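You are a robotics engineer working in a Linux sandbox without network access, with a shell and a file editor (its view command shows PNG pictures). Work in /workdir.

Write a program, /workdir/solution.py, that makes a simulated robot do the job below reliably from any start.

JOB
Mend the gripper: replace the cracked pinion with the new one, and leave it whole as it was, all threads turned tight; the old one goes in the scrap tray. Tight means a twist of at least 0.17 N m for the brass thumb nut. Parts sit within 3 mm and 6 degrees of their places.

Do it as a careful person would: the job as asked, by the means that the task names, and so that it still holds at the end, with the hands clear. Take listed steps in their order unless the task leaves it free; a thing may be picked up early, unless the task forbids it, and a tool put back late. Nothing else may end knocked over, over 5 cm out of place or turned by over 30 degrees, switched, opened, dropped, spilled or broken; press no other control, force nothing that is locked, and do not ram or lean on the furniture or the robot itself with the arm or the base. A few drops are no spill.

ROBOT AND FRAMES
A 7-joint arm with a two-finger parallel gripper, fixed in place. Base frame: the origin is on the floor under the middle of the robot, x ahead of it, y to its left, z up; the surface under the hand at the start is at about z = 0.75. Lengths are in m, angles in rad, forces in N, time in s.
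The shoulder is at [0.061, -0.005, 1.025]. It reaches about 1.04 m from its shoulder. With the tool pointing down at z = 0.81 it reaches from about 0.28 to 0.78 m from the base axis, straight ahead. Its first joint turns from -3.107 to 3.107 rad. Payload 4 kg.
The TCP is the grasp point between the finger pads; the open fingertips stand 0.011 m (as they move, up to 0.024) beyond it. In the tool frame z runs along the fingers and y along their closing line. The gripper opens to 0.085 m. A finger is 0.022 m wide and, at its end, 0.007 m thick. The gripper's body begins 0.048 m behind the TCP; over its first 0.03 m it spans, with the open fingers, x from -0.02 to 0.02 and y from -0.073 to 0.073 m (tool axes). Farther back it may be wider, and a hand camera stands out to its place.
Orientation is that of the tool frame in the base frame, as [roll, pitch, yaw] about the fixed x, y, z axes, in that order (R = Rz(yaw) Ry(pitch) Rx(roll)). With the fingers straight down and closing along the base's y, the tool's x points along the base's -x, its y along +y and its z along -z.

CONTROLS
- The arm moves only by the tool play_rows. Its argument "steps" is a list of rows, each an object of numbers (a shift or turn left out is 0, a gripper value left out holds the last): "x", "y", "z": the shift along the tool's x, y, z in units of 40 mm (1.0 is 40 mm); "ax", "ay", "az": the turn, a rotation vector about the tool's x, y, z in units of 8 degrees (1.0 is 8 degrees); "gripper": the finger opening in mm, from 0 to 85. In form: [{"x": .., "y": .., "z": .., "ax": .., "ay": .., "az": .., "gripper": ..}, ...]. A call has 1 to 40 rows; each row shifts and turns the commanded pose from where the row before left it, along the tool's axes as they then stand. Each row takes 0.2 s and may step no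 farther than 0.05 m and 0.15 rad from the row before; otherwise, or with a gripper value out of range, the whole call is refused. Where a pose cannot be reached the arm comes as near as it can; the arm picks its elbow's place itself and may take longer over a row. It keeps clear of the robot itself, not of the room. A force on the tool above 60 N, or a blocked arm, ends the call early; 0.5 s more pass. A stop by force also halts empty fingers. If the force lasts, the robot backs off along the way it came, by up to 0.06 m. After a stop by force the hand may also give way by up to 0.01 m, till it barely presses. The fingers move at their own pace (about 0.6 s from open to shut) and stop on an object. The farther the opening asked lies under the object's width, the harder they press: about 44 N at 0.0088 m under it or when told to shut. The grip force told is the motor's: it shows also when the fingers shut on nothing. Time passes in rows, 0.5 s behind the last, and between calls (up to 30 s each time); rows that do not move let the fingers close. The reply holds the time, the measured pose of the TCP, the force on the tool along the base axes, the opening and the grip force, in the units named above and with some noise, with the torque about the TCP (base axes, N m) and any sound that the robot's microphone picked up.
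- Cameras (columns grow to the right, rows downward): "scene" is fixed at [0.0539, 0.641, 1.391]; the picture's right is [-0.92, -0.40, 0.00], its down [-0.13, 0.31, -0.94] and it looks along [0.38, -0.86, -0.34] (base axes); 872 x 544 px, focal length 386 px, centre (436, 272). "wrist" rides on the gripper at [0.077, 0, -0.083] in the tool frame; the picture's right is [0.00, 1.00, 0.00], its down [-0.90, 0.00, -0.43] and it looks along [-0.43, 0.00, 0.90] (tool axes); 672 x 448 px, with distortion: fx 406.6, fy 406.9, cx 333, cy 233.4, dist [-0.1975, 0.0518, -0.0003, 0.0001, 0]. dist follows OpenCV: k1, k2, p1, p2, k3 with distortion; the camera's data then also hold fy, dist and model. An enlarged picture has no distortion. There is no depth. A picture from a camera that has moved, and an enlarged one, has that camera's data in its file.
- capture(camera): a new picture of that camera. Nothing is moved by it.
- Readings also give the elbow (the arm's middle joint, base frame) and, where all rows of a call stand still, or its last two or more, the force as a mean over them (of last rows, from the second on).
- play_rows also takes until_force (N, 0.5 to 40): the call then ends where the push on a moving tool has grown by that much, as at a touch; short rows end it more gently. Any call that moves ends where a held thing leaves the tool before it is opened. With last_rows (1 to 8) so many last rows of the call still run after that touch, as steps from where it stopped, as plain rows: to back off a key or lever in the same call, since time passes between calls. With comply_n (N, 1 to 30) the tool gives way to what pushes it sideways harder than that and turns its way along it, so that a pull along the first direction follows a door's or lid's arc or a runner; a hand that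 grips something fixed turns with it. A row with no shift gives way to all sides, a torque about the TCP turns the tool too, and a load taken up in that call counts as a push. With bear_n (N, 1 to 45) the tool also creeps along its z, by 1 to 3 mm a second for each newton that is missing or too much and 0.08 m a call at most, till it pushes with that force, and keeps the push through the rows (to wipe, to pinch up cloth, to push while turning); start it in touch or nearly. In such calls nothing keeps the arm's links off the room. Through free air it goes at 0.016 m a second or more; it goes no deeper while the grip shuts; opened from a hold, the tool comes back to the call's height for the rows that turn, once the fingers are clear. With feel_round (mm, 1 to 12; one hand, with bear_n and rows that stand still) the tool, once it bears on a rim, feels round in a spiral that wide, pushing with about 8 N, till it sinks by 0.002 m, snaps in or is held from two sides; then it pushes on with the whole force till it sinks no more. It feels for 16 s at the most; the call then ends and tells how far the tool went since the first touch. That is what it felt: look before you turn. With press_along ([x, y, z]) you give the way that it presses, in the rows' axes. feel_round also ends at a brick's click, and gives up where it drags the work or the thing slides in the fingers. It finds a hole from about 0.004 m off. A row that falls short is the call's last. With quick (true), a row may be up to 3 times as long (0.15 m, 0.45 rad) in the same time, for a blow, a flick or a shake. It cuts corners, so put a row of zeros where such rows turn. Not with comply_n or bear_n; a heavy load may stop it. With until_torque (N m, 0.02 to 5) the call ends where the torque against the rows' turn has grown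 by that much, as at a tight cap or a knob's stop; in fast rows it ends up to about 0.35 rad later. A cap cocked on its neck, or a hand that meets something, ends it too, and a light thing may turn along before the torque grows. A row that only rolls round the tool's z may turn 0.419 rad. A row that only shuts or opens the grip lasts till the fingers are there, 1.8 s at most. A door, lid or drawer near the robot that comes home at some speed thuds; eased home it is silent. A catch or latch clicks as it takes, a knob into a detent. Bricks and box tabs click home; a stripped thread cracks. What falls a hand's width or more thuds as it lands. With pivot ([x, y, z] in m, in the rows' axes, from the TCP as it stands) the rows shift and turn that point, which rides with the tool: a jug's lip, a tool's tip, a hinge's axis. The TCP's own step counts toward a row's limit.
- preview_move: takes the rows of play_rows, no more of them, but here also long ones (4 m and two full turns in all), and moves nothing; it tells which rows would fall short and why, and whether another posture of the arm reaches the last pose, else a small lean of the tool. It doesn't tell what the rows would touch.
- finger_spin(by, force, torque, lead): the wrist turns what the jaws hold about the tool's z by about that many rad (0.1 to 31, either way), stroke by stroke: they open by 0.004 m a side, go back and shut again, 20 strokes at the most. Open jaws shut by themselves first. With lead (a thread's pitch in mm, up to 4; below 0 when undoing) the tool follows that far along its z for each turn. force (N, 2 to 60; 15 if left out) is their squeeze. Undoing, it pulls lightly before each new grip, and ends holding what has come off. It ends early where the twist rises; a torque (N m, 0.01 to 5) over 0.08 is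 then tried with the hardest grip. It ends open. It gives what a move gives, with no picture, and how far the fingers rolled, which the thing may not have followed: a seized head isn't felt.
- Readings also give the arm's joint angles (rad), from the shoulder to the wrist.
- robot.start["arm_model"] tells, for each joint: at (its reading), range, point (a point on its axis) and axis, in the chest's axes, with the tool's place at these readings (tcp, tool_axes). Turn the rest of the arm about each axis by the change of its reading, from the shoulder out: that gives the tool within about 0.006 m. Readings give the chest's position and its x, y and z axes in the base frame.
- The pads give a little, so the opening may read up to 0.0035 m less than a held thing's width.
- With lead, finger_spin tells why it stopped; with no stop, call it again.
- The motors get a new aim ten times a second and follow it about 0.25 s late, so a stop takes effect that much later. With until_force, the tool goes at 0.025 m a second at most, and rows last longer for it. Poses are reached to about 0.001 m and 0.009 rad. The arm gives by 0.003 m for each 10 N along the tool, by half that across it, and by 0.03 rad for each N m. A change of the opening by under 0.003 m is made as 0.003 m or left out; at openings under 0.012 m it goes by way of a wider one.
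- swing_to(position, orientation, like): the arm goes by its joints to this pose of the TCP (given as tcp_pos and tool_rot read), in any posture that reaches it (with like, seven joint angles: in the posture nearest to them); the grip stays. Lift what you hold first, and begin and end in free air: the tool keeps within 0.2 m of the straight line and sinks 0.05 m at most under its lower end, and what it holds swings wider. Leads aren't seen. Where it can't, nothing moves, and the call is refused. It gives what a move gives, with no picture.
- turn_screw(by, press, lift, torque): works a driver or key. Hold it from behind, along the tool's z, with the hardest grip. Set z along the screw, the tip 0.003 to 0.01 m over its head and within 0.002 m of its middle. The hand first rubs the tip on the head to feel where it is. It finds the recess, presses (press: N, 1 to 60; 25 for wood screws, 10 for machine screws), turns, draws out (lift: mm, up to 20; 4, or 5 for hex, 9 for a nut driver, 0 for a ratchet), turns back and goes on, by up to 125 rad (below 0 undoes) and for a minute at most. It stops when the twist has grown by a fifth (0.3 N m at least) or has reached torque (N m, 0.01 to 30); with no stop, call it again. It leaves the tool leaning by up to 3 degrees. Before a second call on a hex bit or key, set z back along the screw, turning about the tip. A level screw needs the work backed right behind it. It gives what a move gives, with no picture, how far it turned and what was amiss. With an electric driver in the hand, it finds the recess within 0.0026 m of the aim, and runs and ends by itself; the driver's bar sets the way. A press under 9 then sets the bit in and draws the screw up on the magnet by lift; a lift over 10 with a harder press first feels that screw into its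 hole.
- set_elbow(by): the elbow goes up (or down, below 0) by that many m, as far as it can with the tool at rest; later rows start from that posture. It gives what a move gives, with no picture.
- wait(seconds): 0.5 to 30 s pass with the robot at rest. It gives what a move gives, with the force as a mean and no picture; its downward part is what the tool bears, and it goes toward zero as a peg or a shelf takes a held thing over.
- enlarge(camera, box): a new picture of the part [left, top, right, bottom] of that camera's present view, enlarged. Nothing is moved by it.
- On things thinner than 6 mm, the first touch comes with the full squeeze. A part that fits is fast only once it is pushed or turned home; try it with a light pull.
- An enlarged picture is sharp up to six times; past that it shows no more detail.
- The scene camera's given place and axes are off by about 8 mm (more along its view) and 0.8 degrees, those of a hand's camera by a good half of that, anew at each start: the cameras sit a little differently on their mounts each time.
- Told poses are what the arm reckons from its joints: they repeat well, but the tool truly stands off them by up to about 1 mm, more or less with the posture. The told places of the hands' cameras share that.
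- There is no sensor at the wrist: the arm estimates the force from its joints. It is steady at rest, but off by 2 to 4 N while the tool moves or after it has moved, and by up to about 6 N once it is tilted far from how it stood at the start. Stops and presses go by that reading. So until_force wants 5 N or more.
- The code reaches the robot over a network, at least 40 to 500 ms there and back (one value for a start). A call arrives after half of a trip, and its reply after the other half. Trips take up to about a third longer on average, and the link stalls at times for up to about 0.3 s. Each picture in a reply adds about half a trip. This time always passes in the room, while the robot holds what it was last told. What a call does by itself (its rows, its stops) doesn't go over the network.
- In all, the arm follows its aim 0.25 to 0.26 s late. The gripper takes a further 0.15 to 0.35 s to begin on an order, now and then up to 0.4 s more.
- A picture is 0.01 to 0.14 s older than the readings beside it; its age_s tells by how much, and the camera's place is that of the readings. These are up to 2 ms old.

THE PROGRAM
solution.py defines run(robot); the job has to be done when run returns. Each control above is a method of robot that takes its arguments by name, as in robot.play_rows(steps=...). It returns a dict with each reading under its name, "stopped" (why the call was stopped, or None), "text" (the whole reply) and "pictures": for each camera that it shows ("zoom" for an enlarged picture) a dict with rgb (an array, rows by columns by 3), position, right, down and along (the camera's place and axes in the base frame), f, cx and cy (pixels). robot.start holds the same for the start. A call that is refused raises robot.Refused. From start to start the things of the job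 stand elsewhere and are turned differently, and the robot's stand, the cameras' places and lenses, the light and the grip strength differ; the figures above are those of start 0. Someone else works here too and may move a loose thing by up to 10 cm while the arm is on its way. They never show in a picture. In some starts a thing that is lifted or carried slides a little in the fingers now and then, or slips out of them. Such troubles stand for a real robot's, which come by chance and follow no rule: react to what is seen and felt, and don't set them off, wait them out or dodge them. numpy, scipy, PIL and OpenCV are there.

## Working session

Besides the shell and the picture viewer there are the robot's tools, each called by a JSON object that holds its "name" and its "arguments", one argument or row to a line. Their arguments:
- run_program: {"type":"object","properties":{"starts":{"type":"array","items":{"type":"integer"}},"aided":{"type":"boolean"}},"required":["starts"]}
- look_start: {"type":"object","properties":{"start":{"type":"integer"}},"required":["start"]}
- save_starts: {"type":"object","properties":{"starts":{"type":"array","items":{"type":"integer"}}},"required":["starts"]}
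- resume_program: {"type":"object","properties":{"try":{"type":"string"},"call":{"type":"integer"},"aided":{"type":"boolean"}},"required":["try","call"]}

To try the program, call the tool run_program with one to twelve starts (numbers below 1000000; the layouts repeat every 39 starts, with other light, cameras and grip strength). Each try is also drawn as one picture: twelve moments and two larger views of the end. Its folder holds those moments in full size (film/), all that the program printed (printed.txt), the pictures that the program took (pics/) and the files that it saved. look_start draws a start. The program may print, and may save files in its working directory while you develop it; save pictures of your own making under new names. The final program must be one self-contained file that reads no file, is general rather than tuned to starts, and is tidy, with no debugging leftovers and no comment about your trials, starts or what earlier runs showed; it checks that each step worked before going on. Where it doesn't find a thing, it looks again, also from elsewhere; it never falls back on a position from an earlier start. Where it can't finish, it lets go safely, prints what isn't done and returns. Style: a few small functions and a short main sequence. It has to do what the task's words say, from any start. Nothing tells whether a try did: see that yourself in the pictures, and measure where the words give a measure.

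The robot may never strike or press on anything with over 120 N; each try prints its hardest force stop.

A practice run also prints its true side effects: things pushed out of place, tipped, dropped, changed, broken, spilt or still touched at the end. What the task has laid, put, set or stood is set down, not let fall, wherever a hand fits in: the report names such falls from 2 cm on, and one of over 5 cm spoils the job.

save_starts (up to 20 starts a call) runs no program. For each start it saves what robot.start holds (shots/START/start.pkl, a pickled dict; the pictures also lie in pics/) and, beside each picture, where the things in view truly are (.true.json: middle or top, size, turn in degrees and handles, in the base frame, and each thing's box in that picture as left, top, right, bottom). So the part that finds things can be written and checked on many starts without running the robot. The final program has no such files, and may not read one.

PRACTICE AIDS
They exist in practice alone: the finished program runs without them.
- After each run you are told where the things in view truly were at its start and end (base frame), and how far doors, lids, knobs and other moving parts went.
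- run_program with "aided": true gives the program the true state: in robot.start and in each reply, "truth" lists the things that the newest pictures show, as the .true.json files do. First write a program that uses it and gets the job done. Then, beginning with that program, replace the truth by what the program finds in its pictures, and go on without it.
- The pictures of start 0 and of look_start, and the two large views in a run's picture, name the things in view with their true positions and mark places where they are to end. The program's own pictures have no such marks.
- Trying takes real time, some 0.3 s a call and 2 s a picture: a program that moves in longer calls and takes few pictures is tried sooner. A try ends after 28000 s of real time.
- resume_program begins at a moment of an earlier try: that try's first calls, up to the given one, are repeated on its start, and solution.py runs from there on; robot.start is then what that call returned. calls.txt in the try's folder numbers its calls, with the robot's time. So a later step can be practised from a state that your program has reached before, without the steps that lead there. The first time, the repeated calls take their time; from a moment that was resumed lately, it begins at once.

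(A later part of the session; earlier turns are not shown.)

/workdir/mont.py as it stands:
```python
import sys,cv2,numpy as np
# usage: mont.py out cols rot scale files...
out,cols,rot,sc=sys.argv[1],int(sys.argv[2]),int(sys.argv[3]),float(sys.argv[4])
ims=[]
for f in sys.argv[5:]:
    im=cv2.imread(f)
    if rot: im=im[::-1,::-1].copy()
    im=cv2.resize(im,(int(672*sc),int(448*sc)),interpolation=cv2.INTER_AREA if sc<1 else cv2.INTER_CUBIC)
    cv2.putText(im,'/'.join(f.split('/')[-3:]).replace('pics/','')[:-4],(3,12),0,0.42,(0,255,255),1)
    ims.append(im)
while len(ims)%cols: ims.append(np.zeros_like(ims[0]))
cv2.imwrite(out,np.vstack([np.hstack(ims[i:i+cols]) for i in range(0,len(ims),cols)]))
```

{"name": "run_program", "arguments": {
  "starts": [0],
  "aided": true
}}

```text
start 0: the program ran to its end; ended at 71 s after 73 calls; force stops 0; side effects: none; picture: runs/006_start0/film.png
truly, at the start (base frame, m): new pinion middle [0.466, -0.409, 0.761], turned 53.0 degrees; gripper cover middle [0.541, -0.315, 0.834], turned -135.0 degrees; gripper finger middle [0.515, -0.341, 0.861], turned -135.0 degrees; brass thumb nut middle [0.598, -0.258, 0.832], turned -135.0 degrees; gripper finger middle [0.567, -0.289, 0.861], turned 45.0 degrees; brass thumb nut middle [0.484, -0.371, 0.832], turned -135.0 degrees; scrap tray top [0.312, -0.483, 0.754], turned -141.0 degrees
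truly, at the end (base frame, m): new pinion middle [0.466, -0.409, 0.761], turned 53.0 degrees; gripper cover middle [0.541, -0.315, 0.834], turned -135.0 degrees; gripper finger middle [0.515, -0.341, 0.861], turned -135.0 degrees; brass thumb nut middle [0.598, -0.258, 0.832], turned -135.0 degrees; gripper finger middle [0.567, -0.289, 0.861], turned 45.0 degrees; brass thumb nut middle [0.484, -0.371, 0.832], turned -135.0 degrees; scrap tray top [0.312, -0.483, 0.754], turned -141.0 degrees; scrap tray middle [0.312, -0.483, 0.763], turned -141.0 degrees; leaflet middle [0.76, -0.434, 0.883], turned -156.0 degrees
9]
['stopped', 'text', 'taken', 'truth', 'pictures'] [ 76.02  -0.66 -82.9 ] [-429.64   -0.23  903.  ] [  0.67 999.94   0.61]
go 90 [ 0.6 -0.1 -0.4] [-0.    0.59  1.8 ] [-0.435, 0.709, 0.297, 1.141, -0.197, 1.318, -0.857]
wait 90 [ 0.2 -0.3  0. ] [ 0.    0.41 -1.2 ]
['stopped', 'text', 'taken', 'truth', 'pictures'] [ 76.8   -0.96 -83.  ] [-428.6    -0.35  903.5 ] [   0.6  1000.      0.71]
go 135 [-0.5 -1.   0.4] [-2.53  2.55 -5.6 ] [-0.524, 0.7, 0.119, 1.136, -0.075, 1.309, -0.157]
wait 135 [-0.5 -0.7  0.2] [-2.53  2.55 -8.6 ]
['stopped', 'text', 'taken', 'truth', 'pictures'] [ 77.35  -0.79 -82.9 ] [-429.26    0.94  903.21] [   1.53 1000.02   -0.31]
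go 135 [-0.5  0.3  0.3] [ 2.54 -5.37 -0.6 ] [-0.531, 0.663, 0.122, 0.949, -0.079, 1.531, -0.155]
wait 135 [-0.5  0.5 -0.2] [ 3.96 -3.95  1.4 ]
['stopped', 'text', 'taken', 'truth', 'pictures'] [ 77.57  -0.85 -83.2 ] [-429.42    1.83  903.1 ] [   0.44 1000.     -1.79]
go 180 [ 0.3  0.  -0.4] [ 3.6   5.   -2.01] [-0.607, 0.71, -0.052, 1.122, 0.035, 1.316, 0.559]
wait 180 [ 0.9 -0.1 -0.5] [ 3.61  6.99 -4.01]
['stopped', 'text', 'taken', 'truth', 'pictures'] [ 77.52  -0.51 -83.14] [-429.2     1.19  903.13] [   1.62 1000.01   -0.6 ]
go 225 [0.2 0.4 0. ] [ 0.42 -0.99  1.6 ] [-0.696, 0.717, -0.234, 1.129, 0.157, 1.311, 1.265]
wait 225 [0.2 0.3 0.1] [ 0.42 -0.99  1.6 ]
['stopped', 'text', 'taken', 'truth', 'pictures'] [ 77.51   0.51 -83.22] [-430.26    1.63  902.77] [  1.51 999.99  -0.99]
go 135 [ 0.2 -0.6  0.2] [ 1.08 -1.08  1.87] [-0.426, 0.51, 0.187, 1.534, -0.044, 0.81, -0.183]
wait 135 [ 0.3 -0.3  0.1] [0.43 0.98 3.28]
['stopped', 'text', 'taken', 'truth', 'pictures'] [ 77.25  -0.72 -82.82] [-429.19    0.42  903.15] [   1.66 1000.      0.29]
go 45 [0.6 0.5 0.1] [-8.59  1.32  0.39] [-0.094, 0.871, 0.695, 1.018, -0.112, 1.459, -1.735]
wait 45 [0.4 0.9 0. ] [-5.87  1.19  3.6 ]
['stopped', 'text', 'taken', 'truth', 'pictures'] [ 76.21  -0.43 -83.2 ] [-429.25   -0.87  903.14] [  -0.29 1000.01    0.85]
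go 0 [ 0.   0.5 -0.1] [ 7.59 -2.    0.6 ] [-0.243, 0.77, 0.726, 1.152, -0.496, 1.391, -2.232]
wait 0 [-0.2  0.1  0.2] [ 7.6  -1.99  3.6 ]
['stopped', 'text', 'taken', 'truth', 'pictures'] [ 75.94   0.1  -82.95] [-429.92   -1.11  902.88] [   0.39 1000.03    1.39]
go 45 [ 0.1 -0.1  0.8] [-3.95 -2.55  0.47] [-1.016, 0.906, 0.239, 1.23, -0.908, 1.501, -0.853]
wait 45 [-0.5 -0.3  0.5] [-4.17 -1.34 -3.81]
['stopped', 'text', 'taken', 'truth', 'pictures'] [ 76.44  -0.44 -82.69] [-428.88    0.98  903.35] [   0.78 1000.     -0.81]
```

```bash
cd /workdir; D=$(ls -d runs/* | tail -1); ls $D $D/pics; cat $D/printed.txt
```

```text
runs/006_start0:
cal.pkl
calls.txt
film
film.png
pics
printed.txt
solution.py

runs/006_start0/pics:
000_scene.json
000_scene.png
000_wrist.json
000_wrist.png
049_wrist.json
049_wrist.png
053_wrist.json
053_wrist.png
056_wrist.json
056_wrist.png
060_wrist.json
060_wrist.png
063_wrist.json
063_wrist.png
067_wrist.json
067_wrist.png
070_wrist.json
070_wrist.png
074_wrist.json
074_wrist.png
078_wrist.json
078_wrist.png
081_wrist.json
081_wrist.png
085_wrist.json
085_wrist.png
time: 2.6
tcp_pos: [0.5405, -0.3155, 0.9536]
tool_rot: [3.14, -0.002, -2.353]
contact_force: [1.2, 0.1, 1.5]
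torque: [0.13, 0.27, 0.01]
opening: 0.0851
grasp_force: 0.0
joint angles: [-0.354, 0.724, 0.468, 1.147, -0.311, 1.337, -1.564]
elbow: [0.322, -0.1028, 1.3379]
joints allow a turn about the tool's z of: [1.745, -5.236]
chest position: [-0.0001, 0.0, 1.0247]
chest axes: [[1.0, 0.0, 0.0001], [0.0, 1.0, 0.0], [-0.0001, 0.0, 1.0]]
go [-0.5 -0.5 -0.4] [-0.29  2.54  3.19]
zero [-0.4  0.2 -0.3] [-3.96  1.7   1.2 ] [0.0, 1.6, 0.5] 3.4
zero [-0.4  0.1 -0.1] [-2.54  0.29  1.2 ] [-0.2, 1.6, 0.3] 4.2
zero [-0.4  0.2 -0.3] [-3.96  1.7   1.2 ] [-0.3, 1.6, 0.3] 5.0
wait [-0.4  0.2 -0.2] [-2.54  0.29  1.2 ] [0.1, 1.5, 0.2] 7.5
fix [-0.4  0.2 -0.2] [-3.96  1.7   1.2 ] [-0.4, 1.7, 0.2]
fix [ 0.9 -0.7 -0.3] [3.25 3.25 1.19] [-0.1, 1.3, 1.8]
fix [-1.   0.5  0.4] [ 0.99 -3.25 -3.81] [0.2, 0.1, 0.1]
fix [ 1.  -0.5  0.4] [-1.13 -3.95 -3.81] [0.4, 0.5, 2.1]
fix [-0.5 -0.1 -0.7] [2.53 2.55 5.19] [-0.4, -0.4, 2.6]
step x 1 [-0.1  0.3 -0.5] [1.12 1.13 5.19] [-0.6, -0.9, 1.6]
step x 1 [-1.4 -0.2 -0.7] [2.53 2.55 5.19] [1.4, 0.8, 0.4]
step x 1 [-1.2 -0.1 -0.6] [1.12 1.13 5.19] [1.2, 0.8, 0.3]
step x 1 [-1.2 -0.1 -0.7] [2.53 2.55 5.19] [0.9, 0.7, 0.5]
step x 1 [-1.9 -1.  -0.5] [2.53 2.55 5.19] [0.3, -0.8, 0.9]
step x -1 [-1.8 -0.9 -0.2] [1.12 1.13 5.19] [0.2, -0.8, 0.9]
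step x -1 [-0.6 -0.4 -0.3] [1.12 1.13 5.19] [-0.1, 0.3, 1.1]
step x -1 [-0.8 -0.5 -0.4] [2.53 2.55 5.19] [-0.2, 0.1, 1.3]
step x -1 [-0.7 -0.5 -0.3] [1.12 1.13 5.19] [-0.2, 0.2, 1.1]
step x -1 [-0.8 -0.5 -0.4] [2.53 2.55 5.19] [-0.2, 0.1, 1.1]
step y 1 [-0.6  0.1 -0.5] [2.53 2.55 5.19] [0.6, -0.2, 0.8]
step y 1 [-0.6 -0.1 -0.5] [1.12 1.13 5.19] [0.5, -0.1, 1.0]
step y 1 [-1.   1.1 -0.3] [2.53 2.55 5.19] [0.2, -0.6, 0.8]
step y 1 [-1.   1.  -0.3] [2.53 2.55 5.19] [0.4, -0.6, 0.7]
step y 1 [-1.1  1.  -0.3] [2.53 2.55 5.19] [0.3, -0.6, 0.7]
step y -1 [-1.   1.  -0.3] [2.53 2.55 5.19] [0.2, -0.7, 0.5]
step y -1 [-1.1  1.  -0.3] [2.53 2.55 5.19] [0.1, -0.5, 1.0]
step y -1 [-1.   1.  -0.3] [2.53 2.55 5.19] [0.1, -0.9, 0.9]
step y -1 [-0.6  0.1 -0.4] [1.12 1.13 5.19] [0.4, -0.1, 1.8]
step y -1 [-0.7  0.3 -0.5] [2.53 2.55 5.19] [0.5, 0.0, 1.7]
step z 1 [-0.7  0.2 -0.4] [1.12 1.13 5.19] [0.4, 0.0, 1.8]
step z 1 [-0.7  0.2 -0.4] [2.53 2.55 5.19] [0.4, 0.2, 1.7]
step z 1 [-0.7  0.  -1.4] [2.53 2.55 5.19] [0.0, -0.4, 2.1]
step z 1 [-0.7 -0.1 -1.4] [2.53 2.55 5.19] [-0.1, -0.4, 2.2]
step z 1 [-0.7 -0.1 -1.3] [1.12 1.13 5.19] [-0.2, -0.5, 1.8]
step z -1 [-0.7 -0.1 -1.3] [2.53 2.55 5.19] [-0.1, -0.5, 2.2]
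step z -1 [-0.7 -0.1 -1.3] [2.53 2.55 5.19] [0.1, -0.7, 2.1]
step z -1 [-0.7 -0.1 -1.3] [2.53 2.55 5.19] [-0.1, -0.4, 2.1]
step z -1 [-0.7 -0.1 -0.4] [1.12 1.13 5.19] [-0.5, -1.1, 0.8]
step z -1 [-0.7 -0.1 -0.4] [1.12 1.13 5.19] [-0.6, -1.3, 0.9]
go 45 [ 0.7  0.5 -0.2] [ 1.13  1.12 -3.81] [-0.353, 0.726, 0.468, 1.143, -0.312, 1.34, -1.573]
wait 45 [ 0.5  0.4 -0.3] [ 1.13  1.12 -3.81]
['stopped', 'text', 'taken', 'truth', 'pictures'] [ 76.08  -0.58 -83.1 ] [-429.78   -0.09  902.9 ] [   0.69 1000.      0.39]
go 45 [-0.8  0.3  0.3] [-1.12 -1.13  5.19] [-0.37, 0.682, 0.48, 0.96, -0.295, 1.557, -1.592]
wait 45 [-1.2  0.1  0.2] [-1.12 -1.13  5.19]
['stopped', 'text', 'taken', 'truth', 'pictures'] [ 76.02  -0.66 -82.9 ] [-429.64   -0.23  903.  ] [  0.67 999.94   0.61]
go 90 [ 0.6 -0.1 -0.4] [-0.    0.59  1.8 ] [-0.435, 0.709, 0.297, 1.141, -0.197, 1.318, -0.857]
wait 90 [ 0.2 -0.3  0. ] [ 0.    0.41 -1.2 ]
['stopped', 'text', 'taken', 'truth', 'pictures'] [ 76.8   -0.96 -83.  ] [-428.6    -0.35  903.5 ] [   0.6  1000.      0.71]
go 135 [-0.5 -1.   0.4] [-2.53  2.55 -5.6 ] [-0.524, 0.7, 0.119, 1.136, -0.075, 1.309, -0.157]
wait 135 [-0.5 -0.7  0.2] [-2.53  2.55 -8.6 ]
['stopped', 'text', 'taken', 'truth', 'pictures'] [ 77.35  -0.79 -82.9 ] [-429.26    0.94  903.21] [   1.53 1000.02   -0.31]
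go 135 [-0.5  0.3  0.3] [ 2.54 -5.37 -0.6 ] [-0.531, 0.663, 0.122, 0.949, -0.079, 1.531, -0.155]
wait 135 [-0.5  0.5 -0.2] [ 3.96 -3.95  1.4 ]
['stopped', 'text', 'taken', 'truth', 'pictures'] [ 77.57  -0.85 -83.2 ] [-429.42    1.83  903.1 ] [   0.44 1000.     -1.79]
go 180 [ 0.3  0.  -0.4] [ 3.6   5.   -2.01] [-0.607, 0.71, -0.052, 1.122, 0.035, 1.316, 0.559]
wait 180 [ 0.9 -0.1 -0.5] [ 3.61  6.99 -4.01]
['stopped', 'text', 'taken', 'truth', 'pictures'] [ 77.52  -0.51 -83.14] [-429.2     1.19  903.13] [   1.62 1000.01   -0.6 ]
go 225 [0.2 0.4 0. ] [ 0.42 -0.99  1.6 ] [-0.696, 0.717, -0.234, 1.129, 0.157, 1.311, 1.265]
wait 225 [0.2 0.3 0.1] [ 0.42 -0.99  1.6 ]
['stopped', 'text', 'taken', 'truth', 'pictures'] [ 77.51   0.51 -83.22] [-430.26    1.63  902.77] [  1.51 999.99  -0.99]
go 135 [ 0.2 -0.6  0.2] [ 1.08 -1.08  1.87] [-0.426, 0.51, 0.187, 1.534, -0.044, 0.81, -0.183]
wait 135 [ 0.3 -0.3  0.1] [0.43 0.98 3.28]
['stopped', 'text', 'taken', 'truth', 'pictures'] [ 77.25  -0.72 -82.82] [-429.19    0.42  903.15] [   1.66 1000.      0.29]
go 45 [0.6 0.5 0.1] [-8.59  1.32  0.39] [-0.094, 0.871, 0.695, 1.018, -0.112, 1.459, -1.735]
wait 45 [0.4 0.9 0. ] [-5.87  1.19  3.6 ]
['stopped', 'text', 'taken', 'truth', 'pictures'] [ 76.21  -0.43 -83.2 ] [-429.25   -0.87  903.14] [  -0.29 1000.01    0.85]
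go 0 [ 0.   0.5 -0.1] [ 7.59 -2.    0.6 ] [-0.243, 0.77, 0.726, 1.152, -0.496, 1.391, -2.232]
wait 0 [-0.2  0.1  0.2] [ 7.6  -1.99  3.6 ]
['stopped', 'text', 'taken', 'truth', 'pictures'] [ 75.94   0.1  -82.95] [-429.92   -1.11  902.88] [   0.39 1000.03    1.39]
go 45 [ 0.1 -0.1  0.8] [-3.95 -2.55  0.47] [-1.016, 0.906, 0.239, 1.23, -0.908, 1.501, -0.853]
wait 45 [-0.5 -0.3  0.5] [-4.17 -1.34 -3.81]
['stopped', 'text', 'taken', 'truth', 'pictures'] [ 76.44  -0.44 -82.69] [-428.88    0.98  903.35] [   0.78 1000.     -0.81]
```

```bash
cd /workdir; P=runs/006_start0/pics; python3 mont.py pics/a.png 2 1 1 $P/049_wrist.png $P/060_wrist.png $P/056_wrist.png $P/085_wrist.png
```

```text
(no output)
```

View /workdir/pics/a.png

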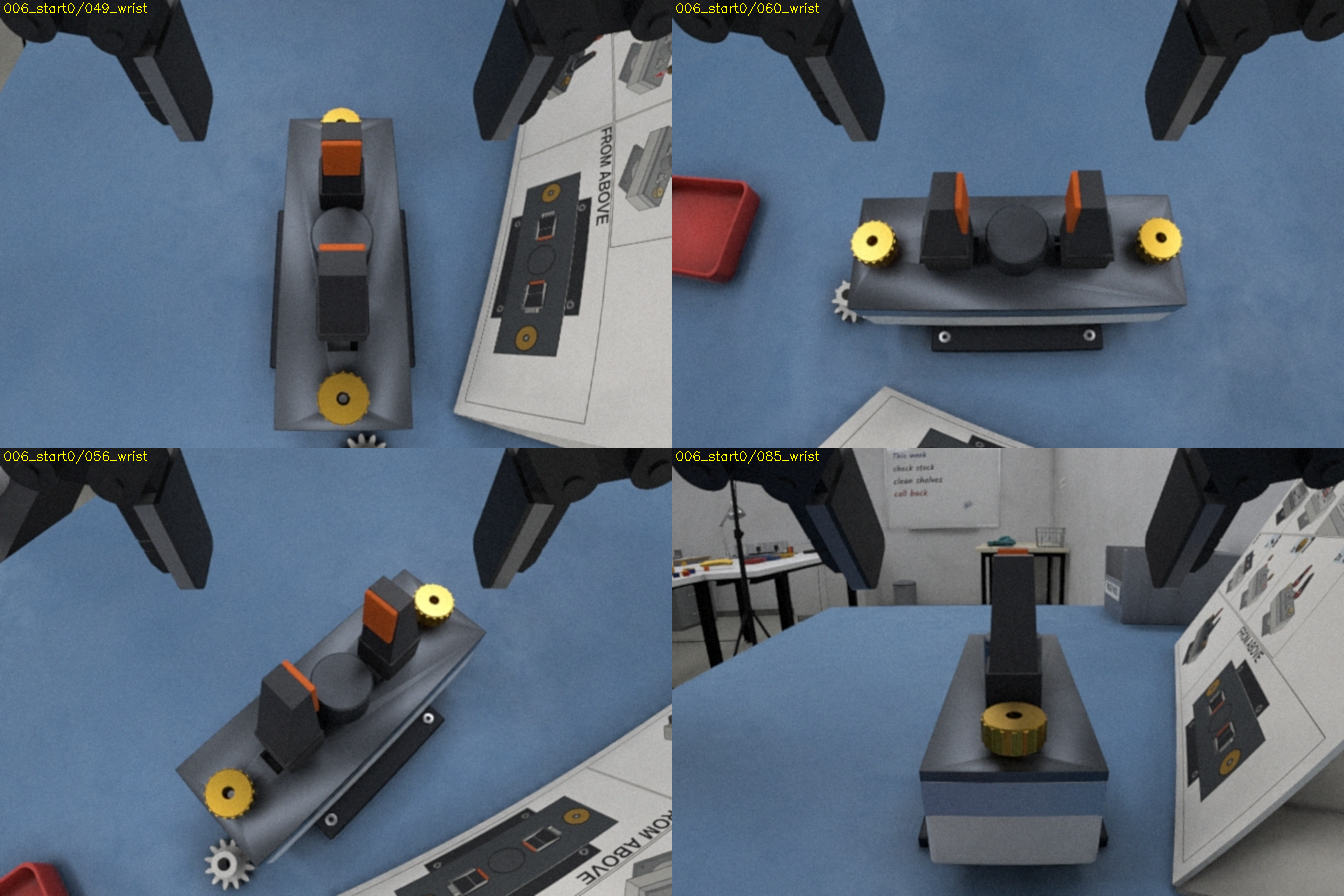

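```bash
cd /workdir; cat > lib1.py <<'E'
import numpy as np, cv2, pickle
from scipy.spatial.transform import Rotation as Rot
np.set_printoptions(precision=2,suppress=True,linewidth=200)
Z=np.array([0,0,1.])
def pose_of(r):
    return np.array(r['tcp_pos'],float), Rot.from_euler('xyz', r['tool_rot']).as_matrix()

def down(heading, tilt=0.0):
    c,s=np.cos(heading),np.sin(heading)
    R=np.array([[-c,-s,0],[-s,c,0],[0,0,-1.]])
    return R@Rot.from_rotvec([0,-tilt,0]).as_matrix()

class Arm:
    def __init__(s,robot):
        s.r=robot; s.last=robot.start if 'tcp_pos' in robot.start else robot.wait(seconds=0.5); s.p,s.R=pose_of(s.last); s.shots={}
    def rows(s,p,R,step=0.03,turn=0.13,grip=None):
        d=np.array(p)-s.p; w=Rot.from_matrix(s.R.T@R).as_rotvec()
        n=int(max(1,np.ceil(np.linalg.norm(d)/step),np.ceil(np.linalg.norm(w)/turn)))
        out=[];Rc=s.R
        for i in range(n):
            t=Rc.T@d/n/0.04; a=w/n/np.radians(8)
            row=dict(x=t[0],y=t[1],z=t[2],ax=a[0],ay=a[1],az=a[2])
            if grip is not None: row['gripper']=grip
            out.append({k:float(v) for k,v in row.items()}); Rc=Rc@Rot.from_rotvec(w/n).as_matrix()
        return out
    def go(s,p,R=None,step=0.03,turn=0.13,grip=None,tag='go',**kw):
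        if R is None: R=s.R
        rows=s.rows(p,R,step,turn,grip)
        for i in range(0,len(rows),40):
            s.last=s.r.play_rows(steps=rows[i:i+40],**kw)
            if s.last['stopped']: break
        s.p,s.R=np.array(p,float),R
        s.log(tag)
        if s.last['stopped'] or 'bear_n' in kw or 'comply_n' in kw: s.sync()
        return s.last
    def sync(s): s.p,s.R=pose_of(s.last)
    def grip(s,mm):
        s.last=s.r.play_rows(steps=[{'gripper':mm}]); s.log('grip%g'%mm)
    def log(s,tag):
        r=s.last; q,Q=pose_of(r)
        known=('time','tcp_pos','tool_rot','contact_force','torque','opening','grasp_force','joint angles','elbow','joints allow','chest')
        extra=[l for l in r['text'].split('\n') if not l.startswith(known)]
        print(tag,r['time'],q*1000,'e',(q-s.p)*1000,Rot.from_matrix(Q@s.R.T).as_rotvec()*1000,'F',r['contact_force'],'T',r['torque'],'op',r['opening'],r['grasp_force'],'q7',r['joint angles'][6],r['stopped'] or '',extra or '')
    def shot(s,name,pt=None,half=0.03):
        s.last=s.r.wait(seconds=0.5)
        q,Q=pose_of(s.last)
        if pt is None:
            k=s.r.capture(camera='wrist'); w=k['pictures']['wrist']
        else:
            d=Q.T@(np.array(pt)-q)-[0.077,0,-0.083]
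            al=d@[-0.43,0,0.903]; x,y=d[1]/al,d@[-0.903,0,-0.43]/al
            k=1-0.1975*(x*x+y*y)+0.0518*(x*x+y*y)**2
            u,v=333+406.6*x*k,233.4+406.9*y*k; h=406*half/al
            k=s.r.enlarge(camera='wrist',box=[max(0,u-1.5*h),max(0,v-h),min(672,u+1.5*h),min(448,v+h)]); w=k['pictures']['zoom']
        s.shots[name]=dict(w,tcp=q,R=Q,truth=k.get('truth'),opening=s.last['opening'])
        cv2.imwrite(name+'.png',w['rgb'][::-1,::-1,::-1])
        pickle.dump(s.shots[name],open(name+'.pkl','wb'))
        return k.get('truth')
def at(xy,z): return np.array([xy[0],xy[1],z])
def show(T,*names):
    for t in T or []:
        if not names or any(n in t['name'] for n in names): print('   ',t['name'],t.get('centre'),t['size'],t['yaw'],t.get('tilt'),t.get('foot_top_z'))
E
cat > ex_common.py <<'E'
C=np.array([0.5409,-0.3147]); H=np.radians(45); U=np.array([np.cos(H),np.sin(H)]); V=np.array([-U[1],U[0]])
TIP=0.0244
PARK=dict(f0=C+0.11*V-0.05*U,f1=C+0.11*V+0.08*U,n0=C+0.19*V-0.05*U,n1=C+0.19*V+0.01*U,bush=C+0.19*V+0.07*U,cover=C+0.13*V+0.25*U)
E
cat lib1.py ex_common.py > solution.py; cat >> solution.py <<'E'
def park(a,key,foot,wide):
    xy=PARK[key]
    a.go(at(xy,a.p[2]),down(H))
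    a.go(at(xy,0.75+foot+0.008))
    a.go(at(xy,0.75+foot-0.004),step=0.002,until_force=6,tag='touch')
    a.grip(wide)
    a.go(at(xy,0.86))
    show(a.shot(key+'_parked',at(xy,0.77),0.05))
    a.go(at(xy,0.96))
def run(robot):
    a=Arm(robot); R=down(H)
    for i,sg in enumerate((-1,1)):
        xy=C+sg*0.0375*U
        a.go(at(xy,0.96),R,grip=45)
        a.shot(f'f{i}_above',at(xy,0.86),0.05)
        a.go(at(xy,0.829+TIP))
        a.shot(f'f{i}_before',at(xy,0.86),0.05)
        a.grip(0)
        a.shot(f'f{i}_grip',at(xy,0.86),0.05)
        for k in range(5): a.go(a.p+0.003*Z,tag='pull')
        a.go(at(xy,0.96))
        show(a.shot(f'f{i}_held',a.p+0.007*Z,0.05),'finger','rack')
        park(a,f'f{i}',0.003+TIP,45)
    for i,sg in enumerate((-1,1)):
        xy=C+sg*0.080*U
        a.go(at(xy,0.96),R,grip=40)
        a.go(at(xy,0.89),R)
        a.shot(f'n{i}_above',at(xy,0.835),0.02)
        a.go(at(xy,0.827+TIP))
        a.shot(f'n{i}_before',at(xy,0.835),0.02)
        a.last=robot.finger_spin(by=-31,force=40,torque=0.6,lead=-1.0); a.log('spin'); a.sync()
        show(a.shot(f'n{i}_spun',at(xy,0.84),0.02),'nut')
        return
E
```

```text
(no output)
```

{"name": "run_program", "arguments": {
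  "starts": [0],
  "aided": true
}}

```text
start 0: the program ran to its end; ended at 125 s after 60 calls; force stops 0; side effects: none; picture: runs/007_start0/film.png
truly, at the start (base frame, m): new pinion middle [0.466, -0.409, 0.761], turned 53.0 degrees; gripper cover middle [0.541, -0.315, 0.834], turned -135.0 degrees; gripper finger middle [0.515, -0.341, 0.861], turned -135.0 degrees; brass thumb nut middle [0.598, -0.258, 0.832], turned -135.0 degrees; gripper finger middle [0.567, -0.289, 0.861], turned 45.0 degrees; brass thumb nut middle [0.484, -0.371, 0.832], turned -135.0 degrees; scrap tray top [0.312, -0.483, 0.754], turned -141.0 degrees
truly, at the end (base frame, m): jaw rack middle [0.529, -0.314, 0.823], turned -135.0 degrees; jaw rack middle [0.554, -0.315, 0.823], turned 45.0 degrees; new pinion middle [0.466, -0.409, 0.761], turned 53.0 degrees; gripper cover middle [0.541, -0.315, 0.834], turned -135.0 degrees; gripper finger middle [0.428, -0.272, 0.785], turned -135.0 degrees; brass thumb nut middle [0.598, -0.258, 0.832], turned -135.0 degrees; gripper finger middle [0.52, -0.18, 0.785], turned 45.0 degrees; brass thumb nut middle [0.484, -0.371, 0.834], turned -36.0 degrees; scrap tray top [0.312, -0.483, 0.754], turned -141.0 degrees; scrap tray middle [0.312, -0.483, 0.763], turned -141.0 degrees; leaflet middle [0.76, -0.434, 0.883], turned -156.0 degrees
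 0.19] F [0.1, -0.6, 1.1] T [0.29, 0.18, 0.09] op 0.026 43.8 q7 -1.616  
touch 48.3 [ 519.5 -180.6  778. ] e [-0.19 -0.25  4.6 ] [-1.    1.83  0.19] F [0.8, 0.0, 2.5] T [0.18, 0.18, -0.04] op 0.026 44.1 q7 -1.625 stopped in row 7: the force on the tool changed by as much as was asked; the commanded pose now lies on the row's line, as far along as the tool got ["stopped in row 7: the force on the tool changed by as much as was asked; the commanded pose now lies on the row's line, as far along as the tool got"]
grip45 49.5 [ 519.6 -180.6  778. ] e [0.1 0.  0. ] [0. 0. 0.] F [0.9, -0.2, 2.5] T [0.22, 0.15, -0.02] op 0.0451 0.0 q7 -1.625  ['mean force: [0.94, -0.07, 2.63]']
go 50.7 [ 519.6 -180.2  860. ] e [-0.09  0.15  0.  ] [-0.13 -2.96  0.  ] F [-0.7, -0.5, 0.1] T [0.18, 0.07, -0.04] op 0.0451 0.0 q7 -1.682  
    new pinion [0.466, -0.409, 0.761] [0.034, 0.034, 0.022] 53.0 0 [0.75, 0.772]
    gripper cover [0.541, -0.315, 0.834] [0.192, 0.07, 0.03] -135.0 0 [0.819, 0.849]
    gripper finger [0.428, -0.272, 0.785] [0.028, 0.026, 0.07] -135.0 0 [0.75, 0.82]
    brass thumb nut [0.598, -0.258, 0.832] [0.024, 0.024, 0.015] -135.0 0 [0.824, 0.839]
    gripper finger [0.52, -0.18, 0.785] [0.028, 0.026, 0.07] 45.0 0 [0.75, 0.82]
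    brass thumb nut [0.484, -0.371, 0.832] [0.024, 0.024, 0.015] -135.0 0 [0.824, 0.839]
    scrap tray None [0.104, 0.079] -141.0 None None
    leaflet [0.76, -0.434, 0.883] [0.42, 0.193, 0.265] -156.0 0 [0.75, 1.015]
    scrap tray [0.312, -0.483, 0.763] [0.11, 0.085, 0.026] -141.0 0 [0.75, 0.776]
go 53.3 [ 519.8 -180.3  960.3] e [0.11 0.05 0.3 ] [-0.13 -2.96  0.  ] F [0.3, 0.0, 0.4] T [0.08, 0.15, 0.09] op 0.0451 0.1 q7 -1.744  
go 55.3 [ 484.7 -371.1  959.1] e [ 0.37  0.17 -0.9 ] [ 2.54 -0.29  0.2 ] F [-0.2, -0.4, 0.4] T [0.16, 0.09, -0.03] op 0.0403 0.1 q7 -1.401  
go 56.5 [ 483.8 -371.3  889.1] e [-0.53 -0.03 -0.9 ] [ 0.42  0.42 -1.81] F [0.7, -0.1, 1.7] T [0.17, 0.13, 0.16] op 0.0403 0.0 q7 -1.368  
go 58.7 [ 483.7 -371.4  850.9] e [-0.63 -0.13 -0.5 ] [-0.42 -0.42  0.19] F [0.6, -0.1, 0.7] T [0.21, 0.09, 0.1] op 0.0403 0.1 q7 -1.349  
spin 123.5 [ 484.2 -371.   853.5] e [-0.13  0.27  2.1 ] [   -4.35     5.09 -1402.98] F [-0.4, 0.9, 1.3] T [0.03, -0.04, -0.03] op 0.0361 0.0 q7 2.855  ['mean force: [-0.47, 0.82, 1.22]', 'fingers rolled: -14.312', 'strokes: 5']
    brass thumb nut [0.598, -0.258, 0.832] [0.024, 0.024, 0.015] -135.0 0 [0.824, 0.839]
    brass thumb nut [0.484, -0.371, 0.834] [0.024, 0.024, 0.015] -36.0 0 [0.827, 0.842]
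```

```bash
cd /workdir; D=$(ls -d runs/* | tail -1); head -c 7000 $D/printed.txt
```

```text
go 2.8 [ 514.7 -342.   960.2] e [ 0.32 -0.78  0.2 ] [ 1.13 -1.7   2.19] F [0.3, 1.8, 1.0] T [-0.1, 0.1, -0.06] op 0.0451 0.0 q7 -1.494  
go 5.4 [ 513.5 -341.5  852.7] e [-0.88 -0.28 -0.7 ] [ 2.54 -0.29  2.2 ] F [-0.4, -0.5, 1.6] T [0.15, 0.07, 0.08] op 0.0451 0.0 q7 -1.447  
grip0 8.0 [ 513.9 -341.5  853.1] e [-0.48 -0.28 -0.3 ] [ 1.13 -1.7   2.19] F [-0.5, -0.3, 1.2] T [0.09, 0.0, 0.08] op 0.026 43.4 q7 -1.447  ['mean force: [-0.31, -0.37, 1.39]']
pull 10.1 [ 513.6 -341.2  853.6] e [-0.78  0.02 -2.8 ] [-0.29 -0.29  2.19] F [0.4, -0.8, -3.7] T [0.07, 0.06, 0.02] op 0.026 43.7 q7 -1.447  
pull 11.6 [ 514.1 -340.7  858. ] e [-0.28  0.52 -1.4 ] [-0.29 -0.29  2.19] F [2.0, -1.4, 1.8] T [0.1, 0.29, -0.07] op 0.026 44.0 q7 -1.45  ['heard: pop']
pull 13.1 [ 514.7 -341.6  861.7] e [ 0.32 -0.38 -0.7 ] [-0.29 -0.29  2.19] F [-0.1, 0.4, -0.8] T [0.25, 0.05, 0.05] op 0.026 43.9 q7 -1.45  
pull 13.9 [ 514.3 -341.5  864.8] e [-0.08 -0.28 -0.6 ] [-0.29 -0.29  2.19] F [0.9, 1.1, -0.6] T [0.04, 0.29, 0.07] op 0.026 43.9 q7 -1.452  
pull 14.7 [ 514.1 -341.3  867.8] e [-0.28 -0.08 -0.6 ] [-0.29 -0.29  2.19] F [0.3, 0.2, -0.4] T [0.07, 0.09, -0.02] op 0.026 43.9 q7 -1.454  
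go 16.1 [ 514.1 -341.1  959.2] e [-0.28  0.12 -0.8 ] [-0.29 -0.29  2.19] F [-1.3, -1.3, 0.2] T [0.26, -0.07, -0.1] op 0.026 44.0 q7 -1.494  
    jaw rack [0.529, -0.314, 0.823] [0.077, 0.036, 0.034] -135.0 0 [0.806, 0.839]
    gripper finger [0.515, -0.34, 0.967] [0.028, 0.026, 0.07] -135.0 0 [0.932, 1.002]
    gripper finger [0.567, -0.289, 0.861] [0.028, 0.026, 0.07] 45.0 0 [0.826, 0.896]
go 18.9 [ 427.4 -272.2  959.3] e [-0.36  0.07 -0.7 ] [-0.29 -0.29  2.19] F [1.0, -0.5, 1.3] T [0.16, 0.25, 0.07] op 0.026 43.8 q7 -1.489  
go 20.6 [ 426.9 -272.9  785. ] e [-0.86 -0.63 -0.4 ] [ 0.29 -2.54  0.19] F [1.0, -0.3, 1.4] T [0.19, 0.2, 0.05] op 0.026 44.0 q7 -1.337  
touch 22.7 [ 427.5 -272.4  777.5] e [-0.26 -0.13  4.1 ] [ 1.7  -1.12  2.19] F [-0.1, 0.7, 2.5] T [0.09, 0.16, 0.06] op 0.026 44.4 q7 -1.33 stopped in row 7: the force on the tool changed by as much as was asked; the commanded pose now lies on the row's line, as far along as the tool got ["stopped in row 7: the force on the tool changed by as much as was asked; the commanded pose now lies on the row's line, as far along as the tool got"]
grip45 23.9 [ 427.5 -272.4  777.6] e [0.  0.  0.1] [0. 0. 0.] F [-0.1, 0.8, 2.4] T [0.09, 0.15, 0.07] op 0.0451 0.0 q7 -1.33  ['mean force: [-0.15, 0.8, 2.44]']
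go 25.1 [ 428.2 -271.7  860.4] e [0.44 0.57 0.4 ] [-2.82 -2.83 -1.01] F [-0.7, 0.1, 0.2] T [0.07, -0.14, 0.19] op 0.0451 0.0 q7 -1.403  
    new pinion [0.466, -0.409, 0.761] [0.034, 0.034, 0.022] 53.0 0 [0.75, 0.772]
    gripper cover [0.541, -0.315, 0.834] [0.192, 0.07, 0.03] -135.0 0 [0.819, 0.849]
    gripper finger [0.428, -0.272, 0.785] [0.028, 0.026, 0.07] -135.0 0 [0.75, 0.82]
    brass thumb nut [0.598, -0.258, 0.832] [0.024, 0.024, 0.015] -135.0 0 [0.824, 0.839]
    gripper finger [0.567, -0.289, 0.861] [0.028, 0.026, 0.07] 45.0 0 [0.826, 0.896]
    brass thumb nut [0.484, -0.371, 0.832] [0.024, 0.024, 0.015] -135.0 0 [0.824, 0.839]
    scrap tray None [0.104, 0.079] -141.0 None None
    scrap tray [0.312, -0.483, 0.763] [0.11, 0.085, 0.026] -141.0 0 [0.75, 0.776]
    leaflet [0.76, -0.434, 0.883] [0.42, 0.193, 0.265] -156.0 0 [0.75, 1.015]
go 27.7 [ 427.9 -271.8  960.6] e [0.14 0.47 0.6 ] [-1.41 -1.42 -1.  ] F [0.5, -0.8, 0.8] T [0.33, 0.03, -0.09] op 0.0451 0.0 q7 -1.48  
go 29.3 [ 568.1 -288.8  959.2] e [ 0.68 -0.62 -0.8 ] [-0.29  5.37  0.19] F [-0.6, 1.1, 1.3] T [-0.14, 0.0, 0.2] op 0.0451 0.1 q7 -1.623  
go 31.9 [ 566.8 -288.5  853.4] e [-0.62 -0.32  0.  ] [-0.29 -0.29  0.19] F [0.1, -0.2, 1.4] T [0.12, 0.03, -0.01] op 0.0451 0.1 q7 -1.573  
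grip0 35.1 [ 566.8 -288.7  853.4] e [-0.62 -0.52  0.  ] [-1.7   1.13  0.19] F [0.5, -0.4, 1.1] T [0.12, 0.11, 0.0] op 0.026 43.7 q7 -1.573  ['mean force: [0.38, -0.29, 1.14]']
pull 37.1 [ 566.7 -288.4  853.9] e [-0.72 -0.22 -2.5 ] [1.13 1.13 0.19] F [1.0, 0.2, -1.4] T [0.02, 0.15, -0.01] op 0.026 43.6 q7 -1.573  
pull 37.9 [ 567.  -288.3  859.5] e [-0.42 -0.12  0.1 ] [-0.29 -0.29  0.19] F [0.0, 0.2, 1.0] T [0.08, 0.13, -0.06] op 0.026 43.6 q7 -1.576  ['heard: pop']
pull 38.7 [ 567.5 -288.   861.8] e [ 0.08  0.18 -0.6 ] [-0.29 -0.29  0.19] F [0.0, -0.6, 0.5] T [0.32, 0.18, -0.03] op 0.026 44.3 q7 -1.578  
pull 39.5 [ 567.6 -288.2  865. ] e [ 0.18 -0.02 -0.4 ] [-0.29 -0.29  0.19] F [0.3, -0.8, -0.9] T [0.44, 0.12, -0.06] op 0.026 44.0 q7 -1.58  
pull 40.3 [ 567.3 -288.2  867.6] e [-0.12 -0.02 -0.8 ] [-0.29 -0.29  0.19] F [0.6, -0.8, -1.0] T [0.25, 0.09, -0.09] op 0.026 44.1 q7 -1.58  
go 41.7 [ 567.  -288.3  959.3] e [-0.42 -0.12 -0.7 ] [-1.7   1.13  0.19] F [0.9, -0.7, 0.3] T [0.29, 0.25, -0.11] op 0.026 44.2 q7 -1.62  
    jaw rack [0.529, -0.314, 0.823] [0.077, 0.036, 0.034] -135.0 0 [0.806, 0.839]
    jaw rack [0.554, -0.315, 0.823] [0.077, 0.036, 0.034] 45.0 0 [0.806, 0.839]
    gripper finger [0.428, -0.272, 0.785] [0.028, 0.026, 0.07] -135.0 0 [0.75, 0.82]
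    gripper finger [0.567, -0.288, 0.967] [0.028, 0.026, 0.07] 45.0 0 [0.932, 1.002]
go 44.3 [ 519.6 -180.5  960.2] e [-0.09 -0.15  0.2 ] [-2.54 -1.12 -1.8 ] F [0.8, -0.6, 0.6] T [0.18, 0.17, -0.08] op 0.026 43.7 q7 -1.742  
go 46.3 [ 519.3 -180.3  784.3] e [-0.39  0.05 -1.1 ] [0.42 0.42 0.19] F [0.1, -0.6, 1.1] T [0.29, 0.18, 0.09] op 0.026 43.8 q7 -1.616  
touch 48.3 [ 519.5 -180.6  778. ] e [-0.19 -0.25  4.6 ] [-1.    1.83  0.19] F [0.8, 0.0, 2.5] T [0.18, 0.18, -0.04] op 0.026 44.1 q7 -1.625 stopped in row 7: the force on the tool changed by as much as was asked; the commanded pose now lies on the row's line, as far along as the tool got ["stopped in row 7: the force on the tool changed by as much as was asked; the commanded pose now lies on the row's line, as far along as the tool got"]
grip45 49.5 [ 519.6 -180.6  778. ] e [0.1 0.  0. ] [0. 0. 0.] F [0.9, -0.2, 2.5] T [0.22, 0.15, -0.02] op 0.0451 0.0 q7 -1.625  ['mean force: [0.94, -0.07, 2.63]']
go 50.7 [ 519.6 -180.2  860. ] e [-0.09  0.15  0.  ] [-0.13 -2.96  0.  ] F [-0.7, -0.5, 0.1] T [0.18, 0.07, -0.04] op 0.0451 0.0 q7 -1.682  
    new pinion [0.466, -0.409, 0.761] [0.034, 0.034, 0.022] 53.0 0 [0.75, 0.772]
    gripper cover [0.541, -0.315, 0.834] [0.192, 0.07, 0.03] -135.0 0 [0.819, 0.849]
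    gripper finger [0.428, -0.272, 0.785] [0.028, 0.026, 0.07] -135.0 0 [0.75, 0.82]
    brass thumb nut [0.598, -0.258, 0.832] [0.024, 0.024, 0.015] -135.0 0 [0.824, 0.839]
    gripper finger [0.52, -0.18, 0.785] [0.028, 0.026, 0.07] 45.0 0 [0.75, 0.82]
    brass thumb nut [0.484, -0.371, 0.832] [0.024, 0.024, 0.015] -135.0 0 [0.824, 0.839]
    scrap tray None [0.104, 0.079] -141.0 None None
    leaflet [0.76, -0.434, 0.883] [0.42, 0.193, 0.265] -156.0 0 [0.75, 1.015]
    scrap tray [0.312, -0.483, 0.763] [0.11, 0.085, 0.026] -141.0 0 [0.75, 0.776]
go 53.3 [ 519.8 -180.3  960.3] e [0.11 0.05 0.3 ] [-0.13 -2.96  0.  ] F [0.3, 0.0, 0.4] T [0.08, 0.15, 0.09] op 0.0451 0.1 q7 -1.744  
go 55.3 [ 484.7 -371.1  959.1]
```

```bash
cd /workdir; tail -4 runs/007_start0/calls.txt; sed -i "s/,r\['stopped'\] or '',extra or '')/,[e[:150] for e in extra] or '')/" lib1.py; cat >> ex_common.py <<'E'
def park(a,key,foot,wide,name):
    xy=PARK[key]
    a.go(at(xy,a.p[2]),down(H))
    a.go(at(xy,0.75+foot+0.008))
    a.go(at(xy,0.75+foot-0.004),step=0.002,until_force=6,tag='touch')
    a.grip(wide)
    a.go(at(xy,0.83))
    show(a.shot(key+'_parked',at(xy,0.76),0.025 if key!='cover' else 0.12),name)
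    a.go(at(xy,0.93))
def turn_to(a,h):
    # roll the way the last joint allows
    cur=np.arctan2(-a.R[1,0],-a.R[0,0]); q=a.last['joint angles'][6]
    d=(h-cur+np.pi)%(2*np.pi)-np.pi
    if abs(q+d)>np.pi: d-=np.sign(d)*2*np.pi
    a.go(a.p,down(cur+d/2),turn=0.14); a.go(a.p,down(h),turn=0.14)
E
cat lib1.py ex_common.py > solution.py; cat >> solution.py <<'E'
def run(robot):
    a=Arm(robot); R=down(H)
    for i,sg in enumerate((-1,1)):
        xy=C+sg*0.080*U
        if i:
            a.go(at(xy,0.93),R,grip=40)
            a.go(at(xy,0.89),R)
            a.shot(f'n{i}_above',at(xy,0.835),0.02)
            a.go(at(xy,0.827+TIP))
        for k in range(8):
            a.last=robot.finger_spin(by=-31,force=40 if i==0 else 20,torque=0.6,lead=-1.0); a.log('spin'); a.sync()
            op=a.last['opening']
            show(a.shot(f'n{i}_spun',at(xy,0.84),0.02),'nut')
            if op<0.028: break
        a.go(a.p+0.04*Z)
        turn_to(a,H)
        show(a.shot(f'n{i}_held',a.p-0.018*Z,0.02),'nut')
        park(a,f'n{i}',0.003+TIP,40,'nut')
    a.go(at(C,0.93),R,grip=55)
    show(a.shot('cover_above'))
    a.go(at(C,0.828+TIP))
    a.grip(0)
    a.shot('cover_grip')
    for k in range(5): a.go(a.p+0.003*Z,tag='pull')
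    a.go(at(C,0.93))
    show(a.shot('cover_held'))
    park(a,'cover',0.009+TIP,55,'cover')
    a.go(at(C,0.93),R,grip=85)
    show(a.shot('open'))
    a.shot('open_z',at(C,0.825),0.05)
    a.go(at(C,0.89),R,grip=85)
    a.shot('open_z2',at(C,0.825),0.025)
    a.go(at(C+0.077*U,0.89),R,grip=85)
    a.shot('open_z3',at(C,0.825),0.025)
    a.go(at(C,0.9),down(H+np.pi/2),grip=85)
    a.shot('open_z4',at(C,0.825),0.035)
    a.shot('open_z5',at(C,0.825),0.07)
E
```

```text
57 59.9 s enlarge
58 123.5 s finger_spin
59 124.5 s wait
60 124.6 s enlarge
```

{"name": "resume_program", "arguments": {
  "try": "runs/007_start0",
  "call": 59,
  "aided": true
}}

```text
start 0: the program ran to its end; ended at 584 s after 88 calls; force stops 0; side effects: none; picture: runs/008_start0/film.png
truly, at the start (base frame, m): new pinion middle [0.466, -0.409, 0.761], turned 53.0 degrees; gripper cover middle [0.541, -0.315, 0.834], turned -135.0 degrees; gripper finger middle [0.515, -0.341, 0.861], turned -135.0 degrees; brass thumb nut middle [0.598, -0.258, 0.832], turned -135.0 degrees; gripper finger middle [0.567, -0.289, 0.861], turned 45.0 degrees; brass thumb nut middle [0.484, -0.371, 0.832], turned -135.0 degrees; scrap tray top [0.312, -0.483, 0.754], turned -141.0 degrees
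truly, at the end (base frame, m): jaw rack middle [0.529, -0.314, 0.823], turned -135.0 degrees; jaw rack middle [0.554, -0.315, 0.823], turned 45.0 degrees; new pinion middle [0.466, -0.409, 0.761], turned 53.0 degrees; brass bush middle [0.541, -0.315, 0.837], turned -135.0 degrees; gripper cover middle [0.627, -0.045, 0.765], turned -135.0 degrees; gripper finger middle [0.428, -0.272, 0.785], turned -135.0 degrees; brass thumb nut middle [0.413, -0.173, 0.757], turned 44.0 degrees; gripper finger middle [0.52, -0.18, 0.785], turned 45.0 degrees; brass thumb nut middle [0.37, -0.216, 0.757], turned -138.0 degrees; cracked pinion middle [0.541, -0.315, 0.82], turned -135.0 degrees; scrap tray top [0.312, -0.483, 0.754], turned -141.0 degrees; leaflet middle [0.76, -0.434, 0.883], turned -156.0 degrees; scrap tray middle [0.312, -0.483, 0.763], turned -141.0 degrees
[-0.05  0.1   0.  ] [ 2.54 -0.29  0.2 ] F [0.4, 0.3, -1.0] T [0.02, 0.11, 0.05] op 0.0328 43.8 q7 -1.92 
touch 563.9 [626.5 -45.6 782.9] e [0.75 0.4  3.5 ] [ 2.54 -0.29  0.2 ] F [0.9, 0.2, -0.3] T [0.07, 0.09, 0.04] op 0.0328 43.0 q7 -1.916 ["stopped in row 7: the force on the tool changed by as much as was asked; the commanded pose now lies on the row's line, as far along as the tool got"]
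grip55 565.1 [626.6 -45.6 783.1] e [0.1 0.  0.2] [ 0. -0.  1.] F [0.2, 0.4, 0.8] T [0.04, 0.06, 0.01] op 0.0552 0.0 q7 -1.916 ['mean force: [0.49, 0.33, 0.73]']
go 566.0 [624.4 -46.  829.8] e [-1.35 -0.   -0.2 ] [ 0. -0.  1.] F [0.5, 0.5, 0.2] T [0.24, 0.04, 0.03] op 0.0552 0.1 q7 -1.939 
    gripper cover [0.627, -0.045, 0.765] [0.192, 0.07, 0.03] -135.0 0 [0.75, 0.78]
go 568.7 [624.8 -45.9 929.7] e [-0.95  0.1  -0.3 ] [-0.71 -0.71  1.  ] F [0.0, -0.9, 1.3] T [0.07, -0.01, 0.21] op 0.0552 0.1 q7 -1.995 
go 571.3 [ 540.  -314.6  930.1] e [-0.9  0.1  0.1] [ 6.08 -0.99  1.2 ] F [1.5, 0.2, 0.7] T [0.17, 0.31, 0.01] op 0.0851 0.1 q7 -1.499 
    jaw rack [0.529, -0.314, 0.823] [0.077, 0.036, 0.034] -135.0 0 [0.806, 0.839]
    jaw rack [0.554, -0.315, 0.823] [0.077, 0.036, 0.034] 45.0 0 [0.806, 0.839]
    new pinion [0.466, -0.409, 0.761] [0.034, 0.034, 0.022] 53.0 0 [0.75, 0.772]
    brass bush [0.541, -0.315, 0.837] [0.018, 0.018, 0.012] -135.0 0 [0.831, 0.843]
    gripper cover [0.627, -0.045, 0.765] [0.192, 0.07, 0.03] -135.0 0 [0.75, 0.78]
    gripper finger [0.428, -0.272, 0.785] [0.028, 0.026, 0.07] -135.0 0 [0.75, 0.82]
    brass thumb nut [0.413, -0.173, 0.757] [0.024, 0.024, 0.015] 44.0 0 [0.75, 0.765]
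    gripper finger [0.52, -0.18, 0.785] [0.028, 0.026, 0.07] 45.0 0 [0.75, 0.82]
    brass thumb nut [0.37, -0.216, 0.757] [0.024, 0.024, 0.015] -138.0 0 [0.75, 0.765]
    cracked pinion [0.541, -0.315, 0.82] [0.034, 0.034, 0.022] -135.0 0 [0.809, 0.831]
    scrap tray None [0.104, 0.079] -141.0 None None
    leaflet [0.76, -0.434, 0.883] [0.42, 0.193, 0.265] -156.0 0 [0.75, 1.015]
    scrap tray [0.312, -0.483, 0.763] [0.11, 0.085, 0.026] -141.0 0 [0.75, 0.776]
go 574.7 [ 539.4 -314.9  889.6] e [-1.5 -0.2 -0.4] [ 2.54 -0.29  2.2 ] F [0.1, -0.8, 2.1] T [0.36, 0.11, -0.02] op 0.0851 0.0 q7 -1.48 
go 577.1 [ 594.5 -260.3  889.5] e [-0.85 -0.05 -0.5 ] [-0.29  2.54  2.19] F [-0.9, -1.0, 0.9] T [0.24, -0.12, 0.12] op 0.0851 0.0 q7 -1.625 
go 581.6 [ 539.8 -314.6  900.9] e [-1.1  0.1  0.9] [-2.54 -0.29  0.4 ] F [0.2, 1.3, -0.1] T [-0.09, 0.17, 0.08] op 0.0851 0.1 q7 -0.11
```

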